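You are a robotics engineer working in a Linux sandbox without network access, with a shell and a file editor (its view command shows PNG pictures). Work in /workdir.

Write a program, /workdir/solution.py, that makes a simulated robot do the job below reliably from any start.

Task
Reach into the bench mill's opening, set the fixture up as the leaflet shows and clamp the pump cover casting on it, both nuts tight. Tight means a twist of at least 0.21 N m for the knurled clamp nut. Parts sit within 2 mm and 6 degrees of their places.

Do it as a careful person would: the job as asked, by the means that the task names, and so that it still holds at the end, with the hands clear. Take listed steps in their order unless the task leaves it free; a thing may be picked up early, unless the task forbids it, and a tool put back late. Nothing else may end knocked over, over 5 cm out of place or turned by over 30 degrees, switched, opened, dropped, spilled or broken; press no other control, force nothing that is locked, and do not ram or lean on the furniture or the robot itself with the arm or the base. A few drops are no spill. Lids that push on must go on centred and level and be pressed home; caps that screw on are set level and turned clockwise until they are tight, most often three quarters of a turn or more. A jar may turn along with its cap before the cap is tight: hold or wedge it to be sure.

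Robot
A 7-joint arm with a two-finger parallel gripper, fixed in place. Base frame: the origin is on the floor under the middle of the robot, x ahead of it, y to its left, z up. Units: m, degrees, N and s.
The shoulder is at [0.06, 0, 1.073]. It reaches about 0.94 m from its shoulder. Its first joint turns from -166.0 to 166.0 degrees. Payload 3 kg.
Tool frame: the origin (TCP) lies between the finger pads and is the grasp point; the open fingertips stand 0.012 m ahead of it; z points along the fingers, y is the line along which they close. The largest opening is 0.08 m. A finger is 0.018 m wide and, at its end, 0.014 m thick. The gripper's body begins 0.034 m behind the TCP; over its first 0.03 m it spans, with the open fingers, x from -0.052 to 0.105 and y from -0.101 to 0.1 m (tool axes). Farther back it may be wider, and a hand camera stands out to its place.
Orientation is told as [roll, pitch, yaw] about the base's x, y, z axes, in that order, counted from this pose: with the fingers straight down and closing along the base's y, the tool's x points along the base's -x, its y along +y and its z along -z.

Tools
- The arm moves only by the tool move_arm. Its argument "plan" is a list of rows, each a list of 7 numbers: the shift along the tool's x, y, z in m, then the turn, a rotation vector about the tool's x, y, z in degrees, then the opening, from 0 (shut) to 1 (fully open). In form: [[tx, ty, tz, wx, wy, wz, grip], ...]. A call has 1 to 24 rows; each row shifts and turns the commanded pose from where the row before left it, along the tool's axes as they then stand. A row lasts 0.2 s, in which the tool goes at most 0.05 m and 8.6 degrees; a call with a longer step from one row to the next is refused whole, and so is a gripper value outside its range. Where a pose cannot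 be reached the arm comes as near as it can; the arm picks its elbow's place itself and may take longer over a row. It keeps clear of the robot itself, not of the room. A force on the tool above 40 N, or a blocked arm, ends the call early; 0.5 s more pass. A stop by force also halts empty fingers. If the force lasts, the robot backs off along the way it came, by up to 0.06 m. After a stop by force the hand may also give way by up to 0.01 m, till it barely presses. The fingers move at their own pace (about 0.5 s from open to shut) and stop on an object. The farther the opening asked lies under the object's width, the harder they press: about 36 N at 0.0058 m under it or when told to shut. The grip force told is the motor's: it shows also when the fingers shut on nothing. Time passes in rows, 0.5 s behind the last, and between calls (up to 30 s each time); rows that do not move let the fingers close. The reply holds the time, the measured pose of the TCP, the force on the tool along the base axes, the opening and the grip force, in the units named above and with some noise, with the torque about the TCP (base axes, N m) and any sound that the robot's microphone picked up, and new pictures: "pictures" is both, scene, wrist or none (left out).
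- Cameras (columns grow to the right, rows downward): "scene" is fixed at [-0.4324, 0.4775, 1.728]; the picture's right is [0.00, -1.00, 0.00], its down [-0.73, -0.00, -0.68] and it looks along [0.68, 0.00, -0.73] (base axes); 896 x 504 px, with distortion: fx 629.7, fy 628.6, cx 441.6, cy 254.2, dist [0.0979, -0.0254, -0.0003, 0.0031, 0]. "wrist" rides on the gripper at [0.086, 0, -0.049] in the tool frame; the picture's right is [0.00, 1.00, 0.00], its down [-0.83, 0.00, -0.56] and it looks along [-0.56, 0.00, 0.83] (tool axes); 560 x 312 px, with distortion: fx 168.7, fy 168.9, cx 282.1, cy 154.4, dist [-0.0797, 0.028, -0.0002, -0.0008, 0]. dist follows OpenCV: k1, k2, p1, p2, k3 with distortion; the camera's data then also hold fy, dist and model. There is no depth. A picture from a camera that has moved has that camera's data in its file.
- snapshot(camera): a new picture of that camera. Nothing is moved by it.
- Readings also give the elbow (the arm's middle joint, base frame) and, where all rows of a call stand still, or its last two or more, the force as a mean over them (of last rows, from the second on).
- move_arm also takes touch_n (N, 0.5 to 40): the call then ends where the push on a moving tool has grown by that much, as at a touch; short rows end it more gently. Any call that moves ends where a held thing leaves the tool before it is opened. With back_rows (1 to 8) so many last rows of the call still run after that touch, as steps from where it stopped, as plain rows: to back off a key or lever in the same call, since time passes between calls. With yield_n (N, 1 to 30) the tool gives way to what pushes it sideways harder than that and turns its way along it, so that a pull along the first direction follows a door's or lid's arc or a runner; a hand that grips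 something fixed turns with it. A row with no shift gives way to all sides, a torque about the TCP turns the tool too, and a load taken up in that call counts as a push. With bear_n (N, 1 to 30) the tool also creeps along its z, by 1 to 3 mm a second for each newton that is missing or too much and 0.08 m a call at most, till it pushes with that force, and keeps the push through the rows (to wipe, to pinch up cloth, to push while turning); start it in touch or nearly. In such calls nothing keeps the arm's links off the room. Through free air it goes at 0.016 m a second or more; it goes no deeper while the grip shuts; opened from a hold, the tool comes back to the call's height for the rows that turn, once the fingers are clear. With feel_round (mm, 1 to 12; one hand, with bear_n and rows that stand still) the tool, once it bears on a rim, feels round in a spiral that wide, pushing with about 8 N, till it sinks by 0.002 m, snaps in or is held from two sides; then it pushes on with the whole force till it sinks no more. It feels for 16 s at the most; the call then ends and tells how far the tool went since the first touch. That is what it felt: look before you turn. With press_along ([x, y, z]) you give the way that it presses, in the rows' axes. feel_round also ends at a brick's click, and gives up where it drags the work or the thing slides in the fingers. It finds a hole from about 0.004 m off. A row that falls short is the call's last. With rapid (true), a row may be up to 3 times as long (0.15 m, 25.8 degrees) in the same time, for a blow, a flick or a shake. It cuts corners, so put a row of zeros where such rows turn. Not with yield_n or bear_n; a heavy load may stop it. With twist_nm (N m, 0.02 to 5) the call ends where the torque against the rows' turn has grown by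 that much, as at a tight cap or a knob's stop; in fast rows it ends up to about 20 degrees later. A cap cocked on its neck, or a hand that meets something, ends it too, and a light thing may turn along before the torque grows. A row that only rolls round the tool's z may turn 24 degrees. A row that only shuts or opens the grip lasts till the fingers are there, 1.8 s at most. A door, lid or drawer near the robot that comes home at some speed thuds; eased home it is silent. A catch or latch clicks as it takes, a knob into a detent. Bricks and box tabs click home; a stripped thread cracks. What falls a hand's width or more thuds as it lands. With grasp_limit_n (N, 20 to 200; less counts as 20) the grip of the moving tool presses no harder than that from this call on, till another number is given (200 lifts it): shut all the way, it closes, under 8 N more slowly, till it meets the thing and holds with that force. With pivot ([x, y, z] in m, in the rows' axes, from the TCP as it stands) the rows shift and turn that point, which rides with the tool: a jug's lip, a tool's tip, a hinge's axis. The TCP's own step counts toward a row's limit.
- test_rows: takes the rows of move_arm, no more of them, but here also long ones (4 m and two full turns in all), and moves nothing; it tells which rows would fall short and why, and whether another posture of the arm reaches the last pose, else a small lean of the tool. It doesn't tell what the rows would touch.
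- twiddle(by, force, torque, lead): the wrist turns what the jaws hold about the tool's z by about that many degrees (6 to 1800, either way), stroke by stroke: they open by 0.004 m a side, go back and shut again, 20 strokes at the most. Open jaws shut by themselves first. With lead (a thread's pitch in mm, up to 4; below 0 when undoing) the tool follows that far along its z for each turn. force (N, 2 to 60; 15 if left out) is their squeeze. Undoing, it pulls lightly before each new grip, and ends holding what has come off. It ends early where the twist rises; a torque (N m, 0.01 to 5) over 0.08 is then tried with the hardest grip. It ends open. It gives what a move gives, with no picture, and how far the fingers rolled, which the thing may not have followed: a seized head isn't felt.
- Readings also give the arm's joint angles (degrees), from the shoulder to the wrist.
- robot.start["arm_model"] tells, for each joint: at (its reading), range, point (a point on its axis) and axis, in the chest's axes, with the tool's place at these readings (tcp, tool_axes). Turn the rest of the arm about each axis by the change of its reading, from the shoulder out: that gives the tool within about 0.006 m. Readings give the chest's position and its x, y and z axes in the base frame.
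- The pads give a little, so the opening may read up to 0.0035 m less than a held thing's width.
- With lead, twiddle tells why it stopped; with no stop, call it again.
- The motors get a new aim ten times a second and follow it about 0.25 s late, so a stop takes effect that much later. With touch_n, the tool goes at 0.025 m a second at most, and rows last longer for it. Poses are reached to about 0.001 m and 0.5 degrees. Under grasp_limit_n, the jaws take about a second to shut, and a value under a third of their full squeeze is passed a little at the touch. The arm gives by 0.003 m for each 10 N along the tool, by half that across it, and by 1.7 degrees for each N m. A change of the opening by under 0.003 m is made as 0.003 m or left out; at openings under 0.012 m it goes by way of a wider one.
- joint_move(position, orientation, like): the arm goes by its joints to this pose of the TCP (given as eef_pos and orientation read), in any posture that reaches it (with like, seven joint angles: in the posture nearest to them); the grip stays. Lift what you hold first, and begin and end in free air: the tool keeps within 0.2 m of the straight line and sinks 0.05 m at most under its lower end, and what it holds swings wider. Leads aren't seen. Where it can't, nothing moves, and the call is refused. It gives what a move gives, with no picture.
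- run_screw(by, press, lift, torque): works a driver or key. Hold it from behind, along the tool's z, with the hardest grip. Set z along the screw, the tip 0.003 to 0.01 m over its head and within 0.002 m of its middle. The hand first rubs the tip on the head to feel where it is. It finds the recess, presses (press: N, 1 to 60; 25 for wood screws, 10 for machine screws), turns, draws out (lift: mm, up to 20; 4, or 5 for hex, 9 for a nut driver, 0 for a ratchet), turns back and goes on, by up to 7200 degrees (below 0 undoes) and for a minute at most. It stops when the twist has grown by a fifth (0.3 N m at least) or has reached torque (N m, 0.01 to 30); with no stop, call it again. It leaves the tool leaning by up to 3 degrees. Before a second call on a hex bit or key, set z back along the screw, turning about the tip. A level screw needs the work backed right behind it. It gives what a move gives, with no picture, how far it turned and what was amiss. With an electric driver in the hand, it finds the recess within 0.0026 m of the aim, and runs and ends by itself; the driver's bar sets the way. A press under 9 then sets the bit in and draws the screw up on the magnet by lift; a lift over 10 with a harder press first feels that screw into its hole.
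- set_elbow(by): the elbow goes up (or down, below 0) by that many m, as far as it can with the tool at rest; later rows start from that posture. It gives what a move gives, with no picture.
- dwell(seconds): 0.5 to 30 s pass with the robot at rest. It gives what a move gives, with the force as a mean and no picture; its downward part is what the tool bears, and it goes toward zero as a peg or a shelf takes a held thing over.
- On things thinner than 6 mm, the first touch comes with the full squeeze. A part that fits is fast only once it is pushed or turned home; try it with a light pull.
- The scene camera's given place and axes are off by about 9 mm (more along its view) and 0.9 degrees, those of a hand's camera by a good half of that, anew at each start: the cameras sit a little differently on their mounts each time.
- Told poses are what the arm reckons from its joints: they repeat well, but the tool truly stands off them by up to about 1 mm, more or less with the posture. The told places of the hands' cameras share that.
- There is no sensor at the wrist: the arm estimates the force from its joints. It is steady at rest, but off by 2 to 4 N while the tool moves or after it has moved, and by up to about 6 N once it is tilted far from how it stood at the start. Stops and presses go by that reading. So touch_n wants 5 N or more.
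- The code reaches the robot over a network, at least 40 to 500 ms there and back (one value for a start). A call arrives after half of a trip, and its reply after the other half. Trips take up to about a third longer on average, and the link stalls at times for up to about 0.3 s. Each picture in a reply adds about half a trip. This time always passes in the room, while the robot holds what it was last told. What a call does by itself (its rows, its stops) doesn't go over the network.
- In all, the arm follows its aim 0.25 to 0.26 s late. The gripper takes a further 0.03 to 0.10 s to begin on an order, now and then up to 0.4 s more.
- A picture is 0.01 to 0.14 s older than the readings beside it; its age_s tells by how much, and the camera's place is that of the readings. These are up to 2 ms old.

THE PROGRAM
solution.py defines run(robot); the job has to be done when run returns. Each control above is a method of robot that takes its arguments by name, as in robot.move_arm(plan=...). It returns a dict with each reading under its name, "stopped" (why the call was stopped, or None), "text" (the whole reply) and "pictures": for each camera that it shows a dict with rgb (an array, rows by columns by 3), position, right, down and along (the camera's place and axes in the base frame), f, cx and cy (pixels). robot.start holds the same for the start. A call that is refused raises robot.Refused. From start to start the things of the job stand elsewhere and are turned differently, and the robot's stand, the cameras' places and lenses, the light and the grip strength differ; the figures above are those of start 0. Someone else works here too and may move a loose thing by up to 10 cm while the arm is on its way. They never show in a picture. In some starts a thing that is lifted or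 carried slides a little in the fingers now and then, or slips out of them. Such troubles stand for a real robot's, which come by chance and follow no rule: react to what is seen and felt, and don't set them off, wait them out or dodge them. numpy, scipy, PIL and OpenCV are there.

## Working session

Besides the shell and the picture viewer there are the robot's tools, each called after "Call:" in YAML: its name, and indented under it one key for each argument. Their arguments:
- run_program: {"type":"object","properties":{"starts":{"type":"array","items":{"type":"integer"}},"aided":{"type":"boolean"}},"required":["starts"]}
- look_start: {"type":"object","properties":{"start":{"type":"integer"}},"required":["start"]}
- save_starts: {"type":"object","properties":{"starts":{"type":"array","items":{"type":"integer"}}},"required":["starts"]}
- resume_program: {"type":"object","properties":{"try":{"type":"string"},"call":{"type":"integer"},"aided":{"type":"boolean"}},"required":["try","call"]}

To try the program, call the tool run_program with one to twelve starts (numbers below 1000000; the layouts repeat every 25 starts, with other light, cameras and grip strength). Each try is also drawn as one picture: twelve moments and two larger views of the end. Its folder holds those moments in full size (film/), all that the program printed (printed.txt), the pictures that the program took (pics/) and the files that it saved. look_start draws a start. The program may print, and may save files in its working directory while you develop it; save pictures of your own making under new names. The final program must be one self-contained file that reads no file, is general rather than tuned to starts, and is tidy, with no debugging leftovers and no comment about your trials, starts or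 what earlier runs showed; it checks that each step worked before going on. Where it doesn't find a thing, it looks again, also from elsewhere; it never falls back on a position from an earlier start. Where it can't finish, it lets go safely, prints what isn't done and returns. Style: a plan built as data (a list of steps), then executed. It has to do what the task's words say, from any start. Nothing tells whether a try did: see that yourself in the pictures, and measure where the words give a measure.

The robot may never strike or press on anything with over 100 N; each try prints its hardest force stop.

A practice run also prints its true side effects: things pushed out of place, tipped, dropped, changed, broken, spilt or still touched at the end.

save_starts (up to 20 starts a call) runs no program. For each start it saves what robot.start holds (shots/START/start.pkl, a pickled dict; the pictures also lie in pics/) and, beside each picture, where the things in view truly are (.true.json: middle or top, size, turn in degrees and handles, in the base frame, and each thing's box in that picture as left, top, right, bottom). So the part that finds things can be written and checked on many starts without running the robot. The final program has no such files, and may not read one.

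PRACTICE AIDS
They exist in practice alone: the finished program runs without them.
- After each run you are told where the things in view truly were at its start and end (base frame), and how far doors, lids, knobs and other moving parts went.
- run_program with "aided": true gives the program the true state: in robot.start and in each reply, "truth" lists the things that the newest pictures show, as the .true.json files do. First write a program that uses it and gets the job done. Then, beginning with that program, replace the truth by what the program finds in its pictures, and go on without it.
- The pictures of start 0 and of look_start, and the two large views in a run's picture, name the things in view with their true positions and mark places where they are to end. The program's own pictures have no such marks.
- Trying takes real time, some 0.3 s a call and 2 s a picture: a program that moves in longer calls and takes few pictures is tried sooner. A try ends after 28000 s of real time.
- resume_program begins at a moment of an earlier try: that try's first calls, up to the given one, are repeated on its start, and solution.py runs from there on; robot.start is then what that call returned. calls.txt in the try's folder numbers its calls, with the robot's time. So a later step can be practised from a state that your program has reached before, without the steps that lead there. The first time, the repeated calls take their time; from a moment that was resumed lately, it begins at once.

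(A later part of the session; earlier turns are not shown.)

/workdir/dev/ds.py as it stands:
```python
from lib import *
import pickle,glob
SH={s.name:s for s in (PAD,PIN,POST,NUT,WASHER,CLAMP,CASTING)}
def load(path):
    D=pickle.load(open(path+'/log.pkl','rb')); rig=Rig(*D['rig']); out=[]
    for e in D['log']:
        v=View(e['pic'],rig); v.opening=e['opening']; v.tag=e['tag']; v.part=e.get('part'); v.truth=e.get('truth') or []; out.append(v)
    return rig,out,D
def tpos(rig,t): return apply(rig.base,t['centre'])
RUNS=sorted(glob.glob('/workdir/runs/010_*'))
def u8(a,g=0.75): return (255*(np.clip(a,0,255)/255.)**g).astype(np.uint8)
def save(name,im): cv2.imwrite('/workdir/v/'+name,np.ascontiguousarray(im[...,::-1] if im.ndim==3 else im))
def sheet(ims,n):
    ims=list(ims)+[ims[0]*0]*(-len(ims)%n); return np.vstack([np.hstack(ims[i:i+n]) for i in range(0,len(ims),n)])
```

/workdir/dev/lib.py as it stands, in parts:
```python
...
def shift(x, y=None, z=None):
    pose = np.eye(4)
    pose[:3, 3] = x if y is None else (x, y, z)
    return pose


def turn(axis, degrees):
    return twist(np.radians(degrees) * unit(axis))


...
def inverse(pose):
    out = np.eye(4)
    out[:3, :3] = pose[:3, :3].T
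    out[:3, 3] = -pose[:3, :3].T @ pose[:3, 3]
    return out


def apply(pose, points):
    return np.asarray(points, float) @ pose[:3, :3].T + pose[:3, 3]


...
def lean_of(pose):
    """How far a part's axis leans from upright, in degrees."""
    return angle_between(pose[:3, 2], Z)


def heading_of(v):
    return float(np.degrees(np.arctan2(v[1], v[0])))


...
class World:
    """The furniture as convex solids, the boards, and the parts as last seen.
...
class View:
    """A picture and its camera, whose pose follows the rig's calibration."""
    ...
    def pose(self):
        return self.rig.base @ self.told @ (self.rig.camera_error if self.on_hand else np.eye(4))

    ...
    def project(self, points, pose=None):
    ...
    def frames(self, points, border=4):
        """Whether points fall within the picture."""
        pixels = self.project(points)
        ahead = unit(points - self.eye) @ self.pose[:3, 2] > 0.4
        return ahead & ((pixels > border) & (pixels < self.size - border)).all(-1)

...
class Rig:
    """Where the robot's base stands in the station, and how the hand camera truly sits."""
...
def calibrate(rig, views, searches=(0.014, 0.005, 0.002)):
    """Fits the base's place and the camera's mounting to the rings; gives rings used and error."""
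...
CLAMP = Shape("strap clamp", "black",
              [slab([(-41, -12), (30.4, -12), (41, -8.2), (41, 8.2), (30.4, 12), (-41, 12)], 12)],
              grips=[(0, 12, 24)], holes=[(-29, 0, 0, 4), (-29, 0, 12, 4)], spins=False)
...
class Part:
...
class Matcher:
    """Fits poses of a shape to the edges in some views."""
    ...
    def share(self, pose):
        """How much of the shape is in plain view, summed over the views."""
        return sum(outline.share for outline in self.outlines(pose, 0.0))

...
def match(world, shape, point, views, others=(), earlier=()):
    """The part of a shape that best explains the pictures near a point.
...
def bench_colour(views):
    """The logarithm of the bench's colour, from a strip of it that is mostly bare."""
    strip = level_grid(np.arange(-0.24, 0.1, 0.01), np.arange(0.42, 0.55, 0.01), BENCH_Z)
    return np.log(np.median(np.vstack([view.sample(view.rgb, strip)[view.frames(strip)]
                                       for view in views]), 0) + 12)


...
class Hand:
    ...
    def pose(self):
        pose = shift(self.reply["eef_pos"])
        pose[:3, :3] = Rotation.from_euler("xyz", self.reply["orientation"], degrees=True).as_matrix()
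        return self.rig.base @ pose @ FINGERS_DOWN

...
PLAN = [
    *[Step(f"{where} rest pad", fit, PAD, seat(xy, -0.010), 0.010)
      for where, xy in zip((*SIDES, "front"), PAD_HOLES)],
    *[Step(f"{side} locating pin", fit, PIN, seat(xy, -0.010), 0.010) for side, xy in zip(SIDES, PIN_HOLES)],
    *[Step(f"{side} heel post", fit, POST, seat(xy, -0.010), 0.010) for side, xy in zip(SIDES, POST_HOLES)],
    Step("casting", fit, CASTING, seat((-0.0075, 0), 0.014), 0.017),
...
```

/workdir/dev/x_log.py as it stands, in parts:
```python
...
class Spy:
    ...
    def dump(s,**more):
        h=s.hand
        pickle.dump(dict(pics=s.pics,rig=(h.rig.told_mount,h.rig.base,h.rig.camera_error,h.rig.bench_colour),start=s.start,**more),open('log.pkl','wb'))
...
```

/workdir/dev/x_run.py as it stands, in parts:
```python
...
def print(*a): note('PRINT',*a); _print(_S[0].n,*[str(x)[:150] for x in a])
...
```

View /workdir/runs/037_start211/film.png

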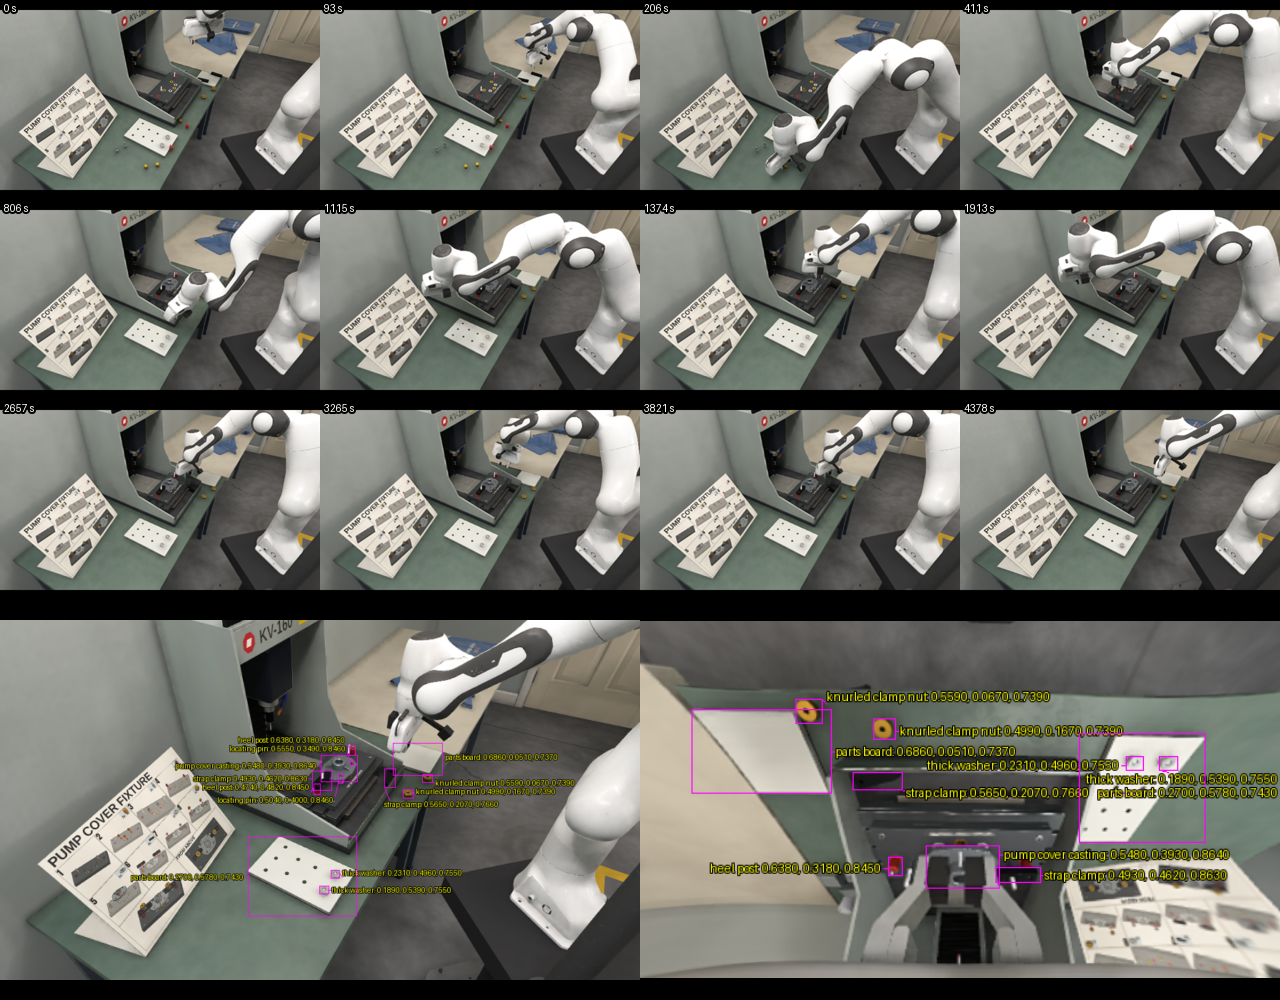

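```bash
cd /workdir/dev; cat x_log.py x_res.py res off.py pics.py x_drop.py; ls ../runs/037_start211/pics | head -8; cat ../runs/037_start211/pics/$(ls ../runs/037_start211/pics | grep json | sed -n 5p)
```

```text
import pickle,time as _t
class Spy:
    """dev: logs calls, keeps the truth and the pictures"""
    def __init__(s,robot):
        s.r=robot; s.f=open('calls.log','w'); s.n=0; s.truth={}; s.last_truth=[]; s.hand=None; s.pics=[]; s.start=robot.start; s.Refused=robot.Refused; s.t0=_t.process_time(); s.time=0
    def say(s,*a):
        s.f.write(f'   # '+' '.join(str(x) for x in a)+'\n'); s.f.flush()
    def __getattr__(s,k):
        fn=getattr(s.r,k)
        def call(**kw):
            s.n+=1
            try: r=fn(**kw)
            except s.r.Refused as e:
                s.f.write(f'{s.n} {k} REFUSED {str(e)[:200]}\n'); raise
            if r.get('truth'): s.last_truth=r['truth']
            if k=='snapshot':
                s.pics.append((s.n,r['pictures'][kw['camera']],r.get('truth'),s.hand.opening if s.hand else 0.08)); s.f.write(f'{s.n} snap\n')
            else:
                b=s.hand.rig.base if s.hand else np.eye(4); s.time=r['time']
                a={x:(len(y) if x=='plan' else y) for x,y in kw.items() if x not in('position','orientation','like')}
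                R=b[:3,:3]@Rotation.from_euler('xyz',r['orientation'],degrees=True).as_matrix(); e=Rotation.from_matrix(R).as_euler('xyz',degrees=True)
                s.f.write(f"{s.n} {k} {a} t={r['time']:.0f} p={(apply(b,r['eef_pos'])*1e3).round(1).tolist()} o={e.round(1).tolist()} F={(b[:3,:3]@r['force']).round(1).tolist()} M={(b[:3,:3]@r['moment']).round(2).tolist()} gap={r['finger_gap']*1e3:.1f} {'STOP '+str(r['stopped']) if r['stopped'] else ''}\n")
                if k in('twiddle',) or 'feel_round' in kw or 'bear_n' in kw or 'sound' in r and r['sound']: s.f.write('      '+' | '.join(l for l in r['text'].split('\n') if not l.startswith(('time','eef','orient','force','moment','finger','gripper','joint','elbow','chest')))[:600]+'\n')
            s.f.flush()
            return r
        return call
    def dump(s,**more):
        h=s.hand
        pickle.dump(dict(pics=s.pics,rig=(h.rig.told_mount,h.rig.base,h.rig.camera_error,h.rig.bench_colour),start=s.start,**more),open('log.pkl','wb'))
def mm(v): return (np.asarray(v)*1e3).round(1).tolist()
def resumed(robot,name):
    import glob
    D=pickle.load(open(glob.glob(f'/workdir/runs/{name}*')[0]+'/log.pkl','rb'))
    S=Spy(robot); S.start=D['start']; W=World(); h=Hand(S,W); S.hand=h
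    h.rig=Rig(*D['rig']); h.reply=robot.start; h.aim=inverse(h.rig.base)@h.pose; h.grip=h.opening/0.08
    SH={s.name:s for s in KIT}
    for name,pose,fitted,level in D.get('parts',[]): W.parts.append(Part(SH[name],pose,1,level,fitted))
    for left,pose in D.get('boards',[]): W.boards.append(Part(LEFT_BOARD if left else RIGHT_BOARD,pose))
    W.leaflets=D.get('leaflets',W.leaflets); W.rebuild()
    return S,W,h
def state(W): return dict(leaflets=W.leaflets,parts=[(p.shape.name,p.pose,p.fitted,p.level) for p in W.parts],boards=[(b.shape is LEFT_BOARD,b.pose) for b in W.boards])
def run(robot):
    import glob
    D=pickle.load(open(glob.glob(f'/workdir/runs/{RES[0]}*')[0]+'/log.pkl','rb'))
    S=Spy(robot); _S.append(S); S.states={}; S.start=D['start']; W=World(); h=Hand(S,W); W.surveys=1
    h.rig=Rig(*D['rig']); h.reply=robot.start; h.aim=inverse(h.rig.base)@h.pose; h.grip=h.opening/0.08
    st=D['states'][max(k for k in D['states'] if k<=RES[1])]; SH={s.name:s for s in KIT}
    for name,pose,fitted,level in st['parts']: W.parts.append(Part(SH[name],pose,1,level,fitted))
    for left,pose in st['boards']: W.boards.append(Part(LEFT_BOARD if left else RIGHT_BOARD,pose))
    W.leaflets=st.get('leaflets',W.leaflets); W.rebuild()
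    try:
        k=sum(p.fitted for p in W.parts)
        for step in PLAN[k:k+RES[2]]: carry_out(h,step)
    except GiveUp as e: print('gave up',e)
    finally: S.start=D['start']; S.dump(holds=S.__dict__.get("holds"),states=S.states,**state(W))
#!/bin/bash
# res RUN "step name" nsteps : build a resume program; prints the call to resume from
f=$(ls -d /workdir/runs/$1*|head -1)
read n m < <(awk -v s="# STEP $2" '/^[0-9]/{n=$1; if($2!="snap")m=$1} index($0,s){print n,m; exit}' $f/calls.log)
echo "RES=('$1',$n,$3)" > /tmp/cfg.py; cd /workdir/dev; python build.py x_log.py x_run.py /tmp/cfg.py x_res.py; echo try $(basename $f) call $m
from pics import *
import lib,time
lib.note=lambda *a: print('   note',*[np.round(np.float64(x),2).tolist() if isinstance(x,(float,np.floating,np.ndarray)) else x for x in a])
class R: Refused=Exception
def offline(run,n=None):
    rig,V,D=loadrun(run); r=R(); r.start=D['start']; W=World(); h=Hand(r,W); h.rig=rig
    st=D if n is None else D['states'][max(k for k in D['states'] if k<=n)]
    for name,pose,fitted,level in st['parts']: W.parts.append(Part(SH[name],pose,1,level,fitted))
    for left,pose in st['boards']: W.boards.append(Part(LEFT_BOARD if left else RIGHT_BOARD,pose))
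    W.leaflets=st.get('leaflets',W.leaflets); W.rebuild(); return h,W,V,D
def nearest(W,x,y): return min(W.parts,key=lambda p:np.hypot(p.middle[0]-x/1e3,p.middle[1]-y/1e3))
def desc(c):
    if not c: return None
    f=lambda P:(mm(P[:3,3]),Rotation.from_matrix((P@FINGERS_DOWN)[:3,:3]).as_euler('xyz',degrees=True).round().tolist())
    return f"cost {c.cost:.1f} (grasp {c.grasp.cost:.1f}) take {f(c.start@c.grasp.tool)} leave {f(c.end@c.grasp.tool)} lean {lean_of(c.end):.0f}"
def mm(v): return (np.asarray(v)*1e3).round().astype(int).tolist()
"""pics.py RUN n n n ... : sheet of the snapshots with those call numbers"""
import sys,glob; from ds import *
class Lazy(dict):
    """views made on demand; only the last few are kept"""
    def __init__(s,raw,rig): super().__init__({n:None for n,*_ in raw}); s.raw={e[0]:e for e in raw}; s.rig=rig; s.cache={}
    def __getitem__(s,n):
        if n not in s.cache:
            _,p,t,o=s.raw[n]; v=View(p,s.rig,p['rgb'].shape[1]<800); v.opening=o; v.truth=t; s.cache[n]=v
            if len(s.cache)>30: s.cache.pop(next(iter(s.cache)))
        return s.cache[n]
    def items(s): return ((n,s[n]) for n in s)
    def values(s): return (s[n] for n in s)
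_last={}
def loadrun(r):
    r=glob.glob(f'/workdir/runs/{r}*')[0]
    if r not in _last:
        _last.clear(); D=pickle.load(open(r+'/log.pkl','rb')); rig=Rig(*D['rig']); _last[r]=rig,Lazy(D['pics'],rig),D
    return _last[r]
if __name__=='__main__':
    rig,V,D=loadrun(sys.argv[1]); ims=[]
    for a in sys.argv[2:]:
        n=min(V,key=lambda k:abs(k-int(a))); im=u8(V[n].rgb).copy(); cv2.putText(im,str(n),(4,16),0,0.6,(255,255,0),1); ims.append(im)
    save('a.png',sheet(ims,2 if len(ims)<5 else 3))
"""practice only: lets parts fall on the way to the fixture, to exercise the recovery"""
_bring=bring_over; _dropped=set(); _rng=None
def bring_over(hand,end,height):
    global _rng
    if _rng is None: _rng=np.random.default_rng(int(abs(hand.rig.base[0,3])*1e7)%100000)
    key=(hand.held.shape.name,round(end[0,3],2),round(end[1,3],2))
    if key not in _dropped:
        _dropped.add(key)
        if _rng.random()<DROP[hand.held.shape.name]:
            goal=shift(0,0,height)@end@inverse(hand.in_hand); side=np.sign(hand.pose[1,3])
            for _ in range(20):
                at=goal.copy(); at[:3,3]+=(_rng.uniform(-0.13,0.0),side*_rng.uniform(0,0.19)-goal[1,3],_rng.uniform(0.01,0.05))
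                j,lim=hand.posture([at])
                if lim[0]>3 and hand.room_along(j)[0]>0.012:
                    hand.travel(at); note('DROP',hand.held.shape.name,at[:3,3]*1e3)
                    part,hand.held=hand.held,None; part.pose=shift(_rng.uniform(-.02,.02),_rng.uniform(-.03,.03),0)@hand.pose@hand.in_hand; hand.set_opening(hand.opening+0.01); hand.call('dwell',hand.commanded,seconds=1.5); hand.set_opening(0.0)
                    raise Lost(f'dropped the {part.shape.name}',part)
    return _bring(hand,end,height)
DROP={PAD.name:0.12,PIN.name:0.15,POST.name:0.15,CASTING.name:0.8,CLAMP.name:0.3,WASHER.name:0.25,NUT.name:0.25}
000_scene.json
000_scene.png
000_wrist.json
000_wrist.png
002_wrist.json
002_wrist.png
004_wrist.json
004_wrist.png
{"position": [0.4751, 0.3218, 1.0071], "right": [-0.6884, 0.7252, -0.0003], "down": [0.7089, 0.6731, 0.2105], "along": [0.1528, 0.1448, -0.9776], "f": 168.7, "cx": 282.1, "cy": 154.4, "fy": 168.9, "dist": [-0.0797, 0.028, -0.0002, -0.0008, 0], "model": "radial", "age_s": 0.023}
```

```bash
cd /workdir/dev; cat src/f_camera.py | sed -n 1,110p; awk '{print $4}' ../runs/037_start211/calls.txt | sort | uniq -c
```

```text
# ---------------------------------------------------------------- pictures and the fixture plate

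def read(image, pixels, quality=cv2.INTER_LINEAR):
    pixels = np.float32(pixels)
    return cv2.remap(image, pixels[..., 0], pixels[..., 1], quality)


def ramp(values, zero, one):
    return np.float32(np.clip((values - zero) / (one - zero), 0, 1))


class View:
    """A picture and its camera, whose pose follows the rig's calibration."""

    def __init__(self, picture, rig, on_hand=True):
        self.rgb = np.asarray(picture["rgb"], np.float32)
        self.size = np.array(self.rgb.shape[1::-1])
        self.focal = np.array([picture["f"], picture.get("fy", picture["f"])])
        self.centre = np.array([picture["cx"], picture["cy"]])
        self.dist = np.array(picture.get("dist", np.zeros(5)), float)
        axes = np.array([picture["right"], picture["down"], picture["along"]]).T
        self.told = shift(picture["position"])
        self.told[:3, :3] = Rotation.from_matrix(axes).as_matrix()
        self.rig, self.on_hand = rig, on_hand
        self.opening = FULL_OPENING

    @property
    def pose(self):
        return self.rig.base @ self.told @ (self.rig.camera_error if self.on_hand else np.eye(4))

    @property
    def eye(self):
        return self.pose[:3, 3]

    @property
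    def tool(self):
        return self.rig.base @ self.told @ inverse(self.rig.told_mount)

    def project(self, points, pose=None):
        pose = self.pose if pose is None else pose
        local = (np.asarray(points, float) - pose[:3, 3]) @ pose[:3, :3]
        flat = local[..., :2] / np.maximum(local[..., 2:], 1e-4)
        x, y = flat[..., 0], flat[..., 1]
        k1, k2, p1, p2 = self.dist[:4]
        r2 = np.minimum(x * x + y * y, 6.0 if self.on_hand else 1.5)
        radial = 1 + k1 * r2 + k2 * r2 * r2
        bent = np.stack([x * radial + 2 * p1 * x * y + p2 * (r2 + 2 * x * x),
                         y * radial + 2 * p2 * x * y + p1 * (r2 + 2 * y * y)], -1)
        return bent * self.focal + self.centre

    def sample(self, image, points, quality=cv2.INTER_LINEAR):
        return read(image, self.project(points), quality)

    def frames(self, points, border=4):
        """Whether points fall within the picture."""
        pixels = self.project(points)
        ahead = unit(points - self.eye) @ self.pose[:3, 2] > 0.4
        return ahead & ((pixels > border) & (pixels < self.size - border)).all(-1)

    @cached_property
    def hand(self):
        """The planes of the gripper's boxes, grown a little, as they stood for this picture."""
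        return [moved_planes(np.c_[np.vstack([np.eye(3), -np.eye(3)]), -np.tile(half + grown, 2)],
                             self.tool @ pose)
                for (pose, half), grown in zip(hand_boxes(self.opening), [0.001] * 2 + [0.003] * 6)]

    @cached_property
    def slopes(self):
        """Colour gradients along columns and rows, in units of what stands out of the grain."""
        smooth = cv2.GaussianBlur(np.sqrt(self.rgb + 10), (0, 0), 0.6)
        slopes = np.array([cv2.Scharr(smooth, -1, *order) for order in ((1, 0), (0, 1))])
        return slopes / (3 * np.median(np.sqrt((slopes ** 2).sum((0, 3)))))

    @cached_property
    def pallor(self):
        """How much less green than red and blue each pixel is; steel is paler than the bench."""
        return np.log(cv2.GaussianBlur(self.rgb, (0, 0), 1.2) + 12) @ np.float32([1, -2, 1])

    @cached_property
    def inks(self):
        """For each colour of part, how well every pixel fits it, from 0 to 1."""
        colour = np.log(cv2.GaussianBlur(self.rgb, (0, 0), 0.8) + 12) - self.rig.bench_colour
        red, blue = colour[..., 0] - colour[..., 1], colour[..., 2] - colour[..., 1]
        light = colour.mean(2)
        neutral = ramp(blue, 0.03, 0.08) * ramp(red, 0.35, 0.2)
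        brass, paint = ramp(blue, -0.15, -0.4), ramp(red, 0.4, 0.7)
        bright = np.maximum(brass, paint)
        return {"brass": brass, "red": paint, "bright": bright, "light": ramp(light, -1.2, 0.6),
                "black": np.maximum(neutral * ramp(light, 0.2, -0.3), ramp(light, -1.0, -1.4)),
                "grey": neutral * ramp(light, -1.2, -0.7),
                "white": ramp(red, 0.03, 0.06) * ramp(blue, -0.02, 0.01) * ramp(light, -0.3, 0.1),
                "steel": self.glints() * (1 - cv2.dilate(bright, np.ones((9, 9))))}

    def glints(self):
        """Bare steel has no colour: it shows as small things with corners and highlights."""
        x, y = self.slopes
        xx, xy, yy = (cv2.GaussianBlur(p.sum(2), (0, 0), 2.5) for p in (x * x, x * y, y * y))
        corners = ramp(np.sqrt(np.maximum((xx + yy) / 2 - 1.1 * np.hypot((xx - yy) / 2, xy), 0)), 0.25, 1)
        ground = np.float32(cv2.medianBlur(np.uint8(self.rgb), 25))
        odd = cv2.GaussianBlur(np.sqrt(self.rgb + 10), (0, 0), 0.8) - np.sqrt(ground + 10)
        odd = np.maximum(ramp(odd.mean(2), 0.2, 1.2), ramp(np.linalg.norm(odd, axis=2), 0.4, 2) / 2)
        pale = self.pallor - cv2.morphologyEx(cv2.blur(self.pallor, (3, 3)), cv2.MORPH_OPEN, np.ones((17, 17)))
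        return (corners + 2 * odd * cv2.dilate(corners, np.ones((7, 7))) + 2 * ramp(pale, 0.05, 0.12)) / 4


@dataclass
class Rig:
    """Where the robot's base stands in the station, and how the hand camera truly sits."""
    told_mount: np.ndarray
    base: np.ndarray = field(default_factory=lambda: np.eye(4))
   1378 joint_move
    139 move_arm
    773 snapshot
```

```bash
cd /workdir/dev; sed -n 110,200p src/f_camera.py; cat src/g_shapes.py | sed -n 60,131p; awk '$4=="move_arm"{print $1,$2}' ../runs/037_start211/calls.txt | tr '\n' ';' | cut -c1-2500
```

```text
    base: np.ndarray = field(default_factory=lambda: np.eye(4))
    camera_error: np.ndarray = field(default_factory=lambda: np.eye(4))
    bench_colour: np.ndarray = None

    @property
    def mount(self):
        return self.told_mount @ self.camera_error


def level_grid(xs, ys, z):
    x, y = np.meshgrid(xs, ys, indexing="ij")
    return np.stack([x, y, np.full_like(x, z)], -1)


def find_plate(view, step=0.002):
    """How many of the plate's seven painted rings match at best, and the plate's pose."""
    grid = level_grid(np.arange(-1.0, 1.1, step), np.arange(-1.0, 1.0, step), PLATE_Z)
    grid[..., :2] += view.rig.base[:2, 3]
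    image = np.log(view.sample(view.rgb, grid) + 25)
    radius = np.hypot(*np.meshgrid(*[np.arange(-8, 9) * step] * 2))
    paint, around = (radius > 0.0055) & (radius < 0.0105), (radius > 0.0125) & (radius < 0.0165)
    kernel = np.float32(paint / paint.sum() - around / around.sum())
    red, green, blue = cv2.split(cv2.filter2D(image, -1, kernel))
    rings = [np.minimum(red, (red + green) / 2 - blue), np.minimum(np.minimum(red, green), blue),
             np.minimum(red, red - green)]
    rings = [cv2.dilate(np.clip(r / 0.35, -0.3, 1), np.ones((3, 3))) for r in rings]
    maps = [rings[0]] * 3 + [rings[1]] * 2 + [rings[2]] * 2
    seeds = np.argwhere((rings[0] > 0.5) & (red > 0.1))
    best = 0.0, np.eye(4)
    for yaw in np.arange(-180, 180, 1.5) if len(seeds) else ():
        offsets = np.round(apply(turn(Z, yaw), RINGS)[:, :2] / step).astype(int)
        for first in offsets[:3]:
            cells = np.clip(seeds[:, None] + offsets - first, 0, np.array(grid.shape[:2]) - 1)
            scores = sum(m[cells[:, k, 0], cells[:, k, 1]] for k, m in enumerate(maps))
            if scores.max() > best[0]:
                place = grid[0, 0, :2] + (seeds[scores.argmax()] - first) * step
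                best = scores.max(), shift(*place, 0) @ turn(Z, yaw)
    return best


def peak(scores):
    """The best cell of a score map to a fraction of a cell, or None on the map's border."""
    i, j = np.unravel_index(scores.argmax(), scores.shape)
    if not (0 < i < scores.shape[0] - 1 and 0 < j < scores.shape[1] - 1):
        return None
    rows = scores[i - 1:i + 2, j], scores[i, j - 1:j + 2]
    return np.array([i, j]) + [(a - c) / min(2 * (a + c - 2 * b), -1e-9) for a, b, c in rows]


def find_ring(view, expected, search, step=0.00025):
    """The middle of the painted ring near a point of the plate, or None."""
    half, spare = int(0.015 / step), int(search / step)
    offsets = np.arange(-half - spare, half + spare + 1) * step
    grid = level_grid(offsets, offsets, 0.0)
    patch = view.sample(np.ascontiguousarray(view.rgb[..., 0]), grid + expected, cv2.INTER_CUBIC)
    radius = np.linalg.norm(grid[spare:-spare, spare:-spare], axis=-1)
    ring = cv2.GaussianBlur(np.float32((radius > RING_RADII[0]) & (radius < RING_RADII[1])), (0, 0), 2)
    scores = cv2.matchTemplate(patch, ring, cv2.TM_CCOEFF_NORMED)
    cell = peak(scores)
    if cell is None or scores.max() < 0.8:
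        return None
    return expected + np.r_[(cell - spare) * step, 0]


def calibrate(rig, views, searches=(0.014, 0.005, 0.002)):
    """Fits the base's place and the camera's mounting to the rings; gives rings used and error."""
    for search in searches:
        found = [(view, ring, find_ring(view, ring, search)) for view in views for ring in RINGS]
        seen = [(view, ring, view.project(at)) for view, ring, at in found if at is not None]
        if len(seen) < 3 * len(views):
            return len(seen), np.inf
        base = rig.base

        def adjust(x):
            rig.base = shift(*x[:2], 0) @ twist(x[2] * Z) @ base
            rig.camera_error = shift(x[3:6]) @ twist(x[6:9])

        def misses(x):
            adjust(x)
            pixels = [view.project(ring) - pixel for view, ring, pixel in seen]
            return np.r_[np.concatenate(pixels), 30 * x[3:6], 15 * x[6:9]]

        start = np.r_[0, 0, 0, rig.camera_error[:3, 3], rotvec_of(rig.camera_error)]
        solution = least_squares(misses, start, loss="soft_l1", f_scale=0.3, x_scale=0.01)
        adjust(solution.x)
    return len(seen), float(np.median(np.abs(solution.fun)))


        self.edge_painted = order < sum(map(len, pieces[:painted]))
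        self.edge_sharp = ((self.edges[:, 2] * self.edges[:, 3]).sum(1) < 0.7) | (
            order >= sum(map(len, pieces)))
        cells = np.round(self.edges[:, 0] / 0.004)
        self.points = self.edges[np.unique(cells, axis=0, return_index=True)[1], 0]

    @cached_property
    def skin(self):
        """Points all over the surface: those of a fine grid that lie near it, moved onto it."""
        axes = [np.arange(low, high + 0.001, 0.001) for low, high in zip(self.corners.min(0), self.corners.max(0))]
        grid, points = np.stack(np.meshgrid(*axes), -1).reshape(-1, 3), [self.edges[:, 0]]
        for planes in self.solids.each:
            near = grid[np.abs(Solids([planes]).distance(grid)) < 0.0005]
            heights = near @ planes[:, :3].T + planes[:, 3]
            points.append(near - heights.max(1)[:, None] * planes[heights.argmax(1), :3])
        return np.vstack(points)


SPIGOT = drum((5, 0), (5, 10))
PAD = Shape("brass rest pad", "brass", [SPIGOT, drum((8, 10), (8, 24))], grips=[(10, 24, 16)])
PIN = Shape("locating pin", "steel",
            [SPIGOT, drum((7, 10), (7, 22)), drum((4.6, 22), (4.6, 37), (3, 41))],
            grips=[(10, 22, 14), (22, 37, 9.3)], painted=0)
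POST = Shape("heel post", "red",
             [drum((9, 10), (9, 32)), SPIGOT, drum((3.5, 32), (3.5, 39), (2.5, 41))],
             grips=[(10, 32, 18)], painted=1)
NUT = Shape("knurled clamp nut", "brass", [drum((8.2, 0), (8.2, 7)), drum((15, 7), (15, 19))],
            grips=[(7, 19, 30)], holes=[(0, 0, 0, 4.2), (0, 0, 19, 4.2)])
WASHER = Shape("thick washer", "steel", [drum((11.5, 0), (11.5, 5))],
               grips=[(0, 5, 23)], holes=[(0, 0, 5, 4.5)], painted=0)
CLAMP = Shape("strap clamp", "black",
              [slab([(-41, -12), (30.4, -12), (41, -8.2), (41, 8.2), (30.4, 12), (-41, 12)], 12)],
              grips=[(0, 12, 24)], holes=[(-29, 0, 0, 4), (-29, 0, 12, 4)], spins=False)
CASTING = Shape("pump cover casting", "grey",
                [slab([(-16.3, -64), (-42.5, -44.2), (-50.6, 0), (-42.7, 44), (-20.8, 62.1),
                       (19.4, 64), (35.1, 50.4), (46.2, 12.7), (39.5, -39.1), (20.8, -64.2)], 8),
                 drum((21, 8), (21, 30)), rib(30), rib(-30), rib(180)],
                grips=[(15, 30, 42)], spins=False,
                holes=[(-28.5, 36, 8, 5.1), (-28.5, -36, 8, 5.1), (0, 0, 30, 12.8)])
LEFT_BOARD = Shape("parts board", "white", [slab(SQUARE * (125, 75), 15)], spins=False,
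                   holes=[(x, y, 15, 5.3) for x, y in [(-25, 28), (-25, -28), (30, 28), (30, -28),
                                                       (85, 0), (85, 48), (85, -48)]])
RIGHT_BOARD = Shape("parts board", "white", [slab(SQUARE * (75, 75), 15)], spins=False)
LEAFLET = Shape("leaflet", "white", [np.vstack([LEAFLET_FACE, LEAFLET_FACE + 0.002 * X])], spins=False)
END_FOR_END = shift(0, 0, 0.042) @ turn(X, 180)
SPIGOTED = (PAD, PIN, POST)
KIT = {CASTING: 1, CLAMP: 2, NUT: 2, POST: 2, PAD: 3, WASHER: 2, PIN: 2}


@dataclass(eq=False)
class Part:
    shape: Shape
    pose: np.ndarray
    score: float = 0.0
    level: bool = False
    fitted: bool = False
    suspicions: set = field(default_factory=set)

    @property
    def middle(self):
        return apply(self.pose, self.shape.middle)

    def points(self):
        return apply(self.pose, self.shape.points)

    def distance(self, points):
        return self.shape.solids.distance(apply(inverse(self.pose), points))

    def planes(self):
        return [moved_planes(planes, self.pose) for planes in self.shape.solids.each]


83 160.0;86 163.6;87 166.0;88 167.0;89 168.4;93 176.2;94 178.4;95 180.9;96 181.9;97 183.5;109 200.6;112 205.7;113 208.1;114 209.1;115 210.5;121 220.5;122 223.1;123 232.2;124 233.2;125 234.8;138 261.2;142 265.5;144 267.1;145 269.5;146 270.5;147 271.9;148 272.9;152 279.5;153 282.9;154 283.9;155 285.5;166 304.7;169 309.1;170 311.5;171 312.5;172 313.8;178 321.3;179 324.4;180 326.1;181 327.4;182 329.0;193 347.1;196 350.7;197 353.1;198 354.1;199 355.5;205 365.4;206 368.9;207 370.0;208 371.6;220 395.1;223 401.1;224 403.5;225 404.5;226 405.9;231 413.3;232 415.9;233 419.2;234 420.2;235 421.8;239 426.4;241 431.1;242 433.5;243 434.5;244 435.5;245 437.1;250 446.0;253 448.9;254 451.3;255 452.3;256 453.7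;261 465.0;262 468.2;263 470.0;264 471.4;265 473.0;271 481.4;274 487.4;275 489.8;276 490.8;277 491.8;278 493.4;289 510.5;295 518.3;296 520.7;297 522.2;298 523.6;304 537.2;305 541.0;306 542.3;307 543.9;322 573.0;325 575.9;326 578.3;327 579.3;328 580.7;334 588.2;335 593.5;336 595.4;337 597.2;338 598.9;350 619.3;353 626.4;354 628.8;355 629.8;356 631.0;359 635.5;360 637.5;581 1063.9;582 1065.9;793 1466.7;794 1468.7;957 1791.8;961 1800.0;962 1802.4;963 1804.6;964 1810.0;965 1811.6;966 1812.6;976 1831.7;977 1833.7;1209 2280.7;1210 2282.4;1446 2719.8;1447 2721.6;1684 3143.9;1685 3145.8;1891 3567.6;1892 3569.6;2058 3916.5;2059 3918.5;2276 4354.1;2281 4362.3;2282 4364.7;2283 4365.7;2284 4367.1;2285 4368.9;2288 4373.1;2289 4374.9;
```

```bash
cd /workdir/dev; cat > unaided.py <<'E'
"""offline access to the pictures of a run of the final build"""
from ds import *
import glob,json,lib
from PIL import Image
lib.note=lambda *a:None
def pic(d,n,cam='wrist'):
    j=json.load(open(f'{d}/pics/{n:03d}_{cam}.json')); j['rgb']=np.array(Image.open(f'{d}/pics/{n:03d}_{cam}.png').convert('RGB')); return j
def numbers(d): return sorted(int(f.split('/')[-1].split('_')[0]) for f in glob.glob(d+'/pics/*_wrist.json'))
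def rig_of(d,origin,yaw):
    base=inverse(shift(*origin,0)@turn(Z,yaw))
    mount=shift(0.086,0,-0.049); mount[:3,:3]=Rotation.from_matrix(np.array([[0,1,0],[-.83,0,-.56],[-.56,0,.83]]).T).as_matrix()
    rig=Rig(mount,base); N=numbers(d)[1:]
    print(calibrate(rig,[View(pic(d,n),rig) for n in N[:5]]))
    rig.bench_colour=bench_colour([View(pic(d,n),rig) for n in N[5:17]])
    return rig,N
E
cat > t_211.py <<'E'
from unaided import *
d='/workdir/runs/037_start211'; rig,N=rig_of(d,(0.556,0.4),45)
P=apply(rig.base,(0.565,0.207,0.766)); print(P)
L=[]
for n in N:
    if n<360: continue
    j=json.load(open(f'{d}/pics/{n:03d}_wrist.json')); j['rgb']=np.zeros((312,560,3),np.uint8); v=View(j,rig)
    dist=np.linalg.norm(v.eye-P)
    if v.frames(P) and dist<0.2: L.append((n,round(dist*1e3),v.project(P).round().astype(int).tolist()))
print(len(L)); print(L[:30]); print(L[-8:])
pickle.dump((rig.told_mount,rig.base,rig.camera_error,rig.bench_colour),open('/tmp/rig211.pkl','wb'))
E
python t_211.py
```

```text
(31, 0.07782041249932803)
[-0.1294739  -0.14332531  0.766     ]
89
[(389, 193, [433, 168]), (395, 191, [453, 166]), (458, 197, [227, 50]), (460, 156, [290, 125]), (462, 172, [300, 165]), (483, 163, [333, 135]), (486, 128, [271, 103]), (488, 185, [238, 89]), (529, 166, [313, 161]), (532, 146, [273, 120]), (553, 180, [217, 125]), (596, 157, [302, 127]), (599, 174, [301, 168]), (683, 169, [300, 170]), (685, 148, [290, 125]), (752, 173, [367, 55]), (757, 170, [262, 171]), (759, 167, [310, 156]), (781, 155, [296, 74]), (830, 169, [297, 171]), (832, 149, [293, 128]), (917, 164, [309, 155]), (920, 149, [269, 127]), (993, 167, [309, 165]), (996, 146, [280, 121]), (1016, 130, [234, 50]), (1018, 142, [229, 74]), (1033, 124, [304, 129]), (1038, 144, [253, 116]), (1105, 163, [258, 151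])]
[(2253, 165, [274, 120]), (2256, 156, [253, 152]), (2278, 169, [238, 117]), (2320, 160, [265, 142]), (2325, 167, [265, 155]), (2351, 139, [274, 126]), (2354, 129, [319, 82]), (2359, 151, [250, 167])]
```

```bash
cd /workdir/dev; cat > t_211b.py <<'E'
from unaided import *
d='/workdir/runs/037_start211'; rig=Rig(*pickle.load(open('/tmp/rig211.pkl','rb')))
P=np.array([-0.1295,-0.1433,0.766]); ims=[]
for n in [389,395,460,462,486,532,685,2256,2278,2320,2351,2354]:
    v=View(pic(d,n),rig); c=v.project(P).astype(int)
    im=np.pad(v.rgb,((100,100),(100,100),(0,0)))[c[1]+100-65:c[1]+100+65,c[0]+100-80:c[0]+100+80]
    im=cv2.resize(u8(255*(im/255)**0.6),None,fx=2.5,fy=2.5,interpolation=cv2.INTER_CUBIC); cv2.putText(im,str(n),(4,16),0,0.6,(255,255,0),1); ims.append(im)
save('a.png',sheet(ims,4))
E
python t_211b.py; ls /workdir/v/a.png
```

```text
/workdir/v/a.png
```

View /workdir/v/a.png

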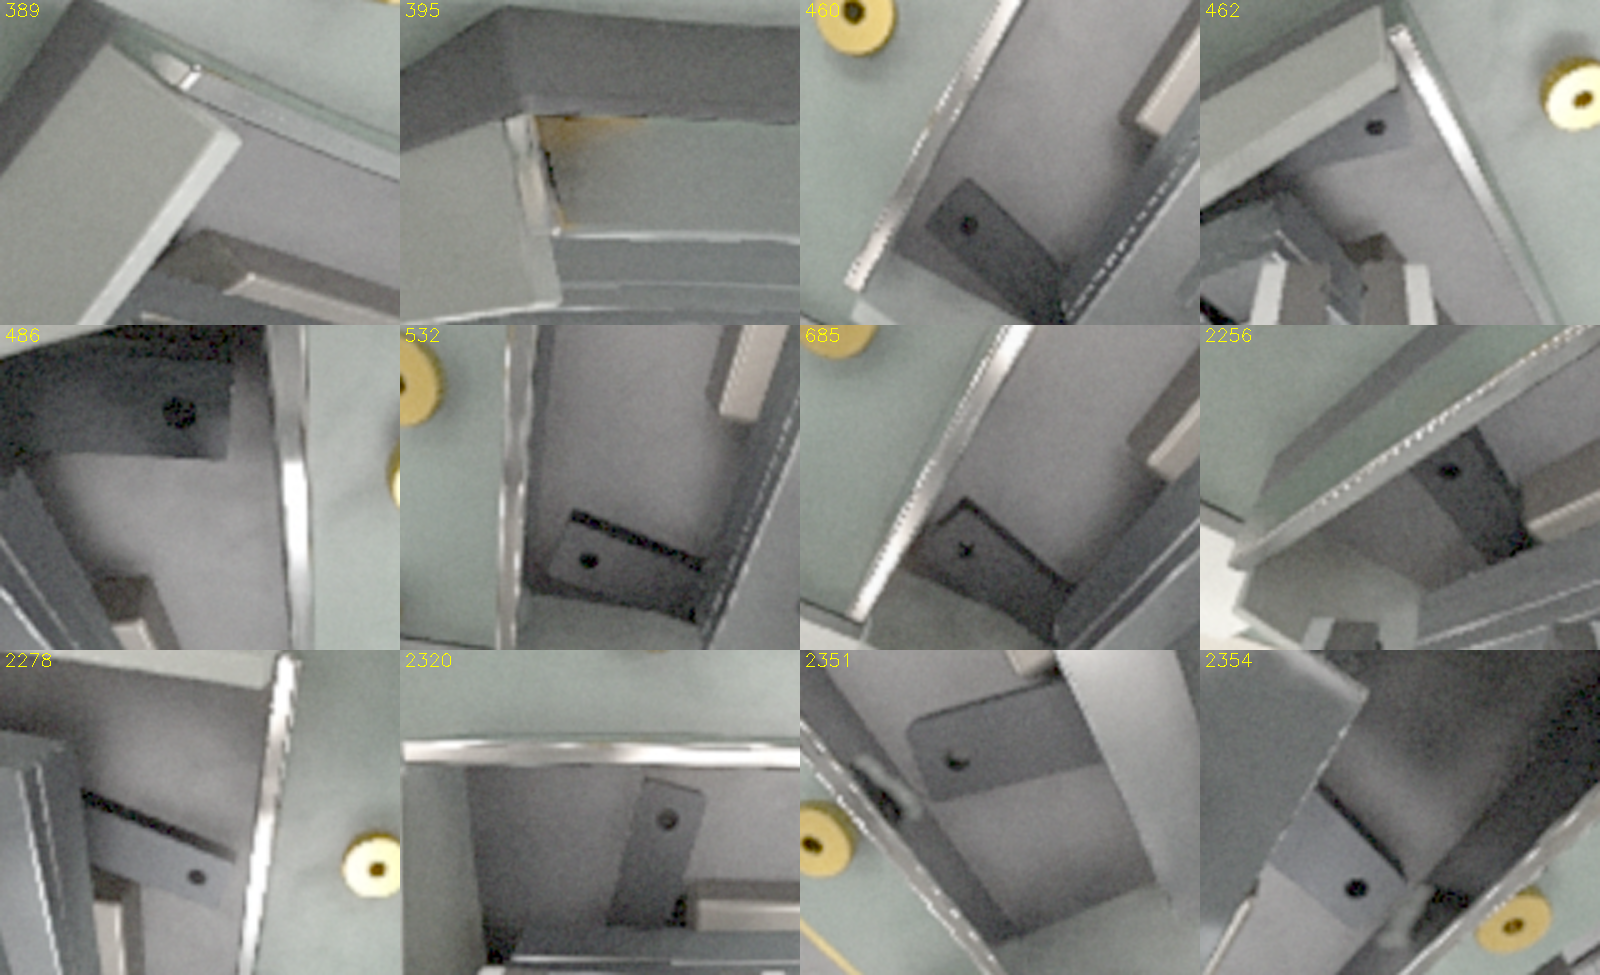

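```bash
cd /workdir/dev; cat > t_211c.py <<'E'
from unaided import *
import time
d='/workdir/runs/037_start211'; rig=Rig(*pickle.load(open('/tmp/rig211.pkl','rb')))
W=World(); N=numbers(d)
def V(n): v=View(pic(d,n),rig); v.opening=0.0; return v
for s in PLAN[:9]: W.parts.append(Part(s.shape,s.seat,1,True,True))
def show(p): return f"{p.score:.2f} mid {(p.middle*1e3).round().tolist()} head {heading_of(p.pose[:,0]):.0f} lean {lean_of(p.pose):.0f}"
for pair in [(460,462),(486,488),(483,486),(529,532),(596,599),(683,685),(757,759),(830,832),(917,920),(993,996),(2253,2256),(2351,2354)]:
    vs=[V(n) for n in pair]
    t=time.time(); out=[]
    for pt in [(-0.11,-0.175,0.77),(-0.12,-0.15,0.77)]:
        p=match(W,CLAMP,np.array(pt),vs,W.parts); out.append(show(p)+f" share {Matcher(W,CLAMP,vs).share(p.pose):.2f}")
    print(pair,' | '.join(out),f'{time.time()-t:.1f}s',flush=True)
E
python t_211c.py
```

```text
(460, 462) 0.43 mid [-102.0, -175.0, 767.0] head -13 lean 7 share 1.09 | 0.12 mid [-110.0, -167.0, 766.0] head 2 lean 0 share 0.94 5.4s
(486, 488) 0.07 mid [-117.0, -173.0, 766.0] head -19 lean 0 share 1.41 | 0.19 mid [-96.0, -151.0, 776.0] head 92 lean 65 share 1.72 5.3s
(483, 486) 0.23 mid [-118.0, -172.0, 766.0] head -13 lean 0 share 1.23 | 0.17 mid [-110.0, -150.0, 766.0] head 90 lean 0 share 1.72 5.4s
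(529, 532) 0.27 mid [-111.0, -184.0, 817.0] head -1 lean 40 share 1.44 | 0.06 mid [-114.0, -154.0, 772.0] head 171 lean 90 share 1.19 4.7s
(596, 599) 0.25 mid [-116.0, -189.0, 825.0] head -174 lean 27 share 1.25 | 0.18 mid [-100.0, -147.0, 810.0] head 92 lean 101 share 1.43 5.4s
(683, 685) 0.20 mid [-112.0, -173.0, 766.0] head 166 lean 0 share 1.34 | 0.15 mid [-116.0, -157.0, 772.0] head -12 lean 90 share 1.40 5.7s
(757, 759) 0.36 mid [-102.0, -175.0, 766.0] head -13 lean 0 share 1.49 | 0.42 mid [-144.0, -156.0, 802.0] head 90 lean 63 share 1.46 5.6s
(830, 832) 0.24 mid [-110.0, -173.0, 766.0] head 166 lean 0 share 1.36 | 0.17 mid [-116.0, -160.0, 789.0] head 165 lean 21 share 1.47 5.4s
(917, 920) 0.25 mid [-102.0, -176.0, 766.0] head 165 lean 0 share 1.38 | 0.18 mid [-113.0, -150.0, 799.0] head -42 lean 59 share 1.82 5.7s
(993, 996) 0.26 mid [-111.0, -183.0, 818.0] head -1 lean 40 share 1.48 | 0.20 mid [-120.0, -182.0, 796.0] head 6 lean 46 share 1.75 5.6s
(2253, 2256) 0.12 mid [-101.0, -188.0, 825.0] head -81 lean 27 share 1.15 | 0.19 mid [-106.0, -146.0, 811.0] head -90 lean 7 share 1.46 5.6s
(2351, 2354) 0.13 mid [-102.0, -179.0, 829.0] head 90 lean 11 share 1.44 | 0.21 mid [-99.0, -148.0, 806.0] head 92 lean 90 share 1.38 5.3s
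```

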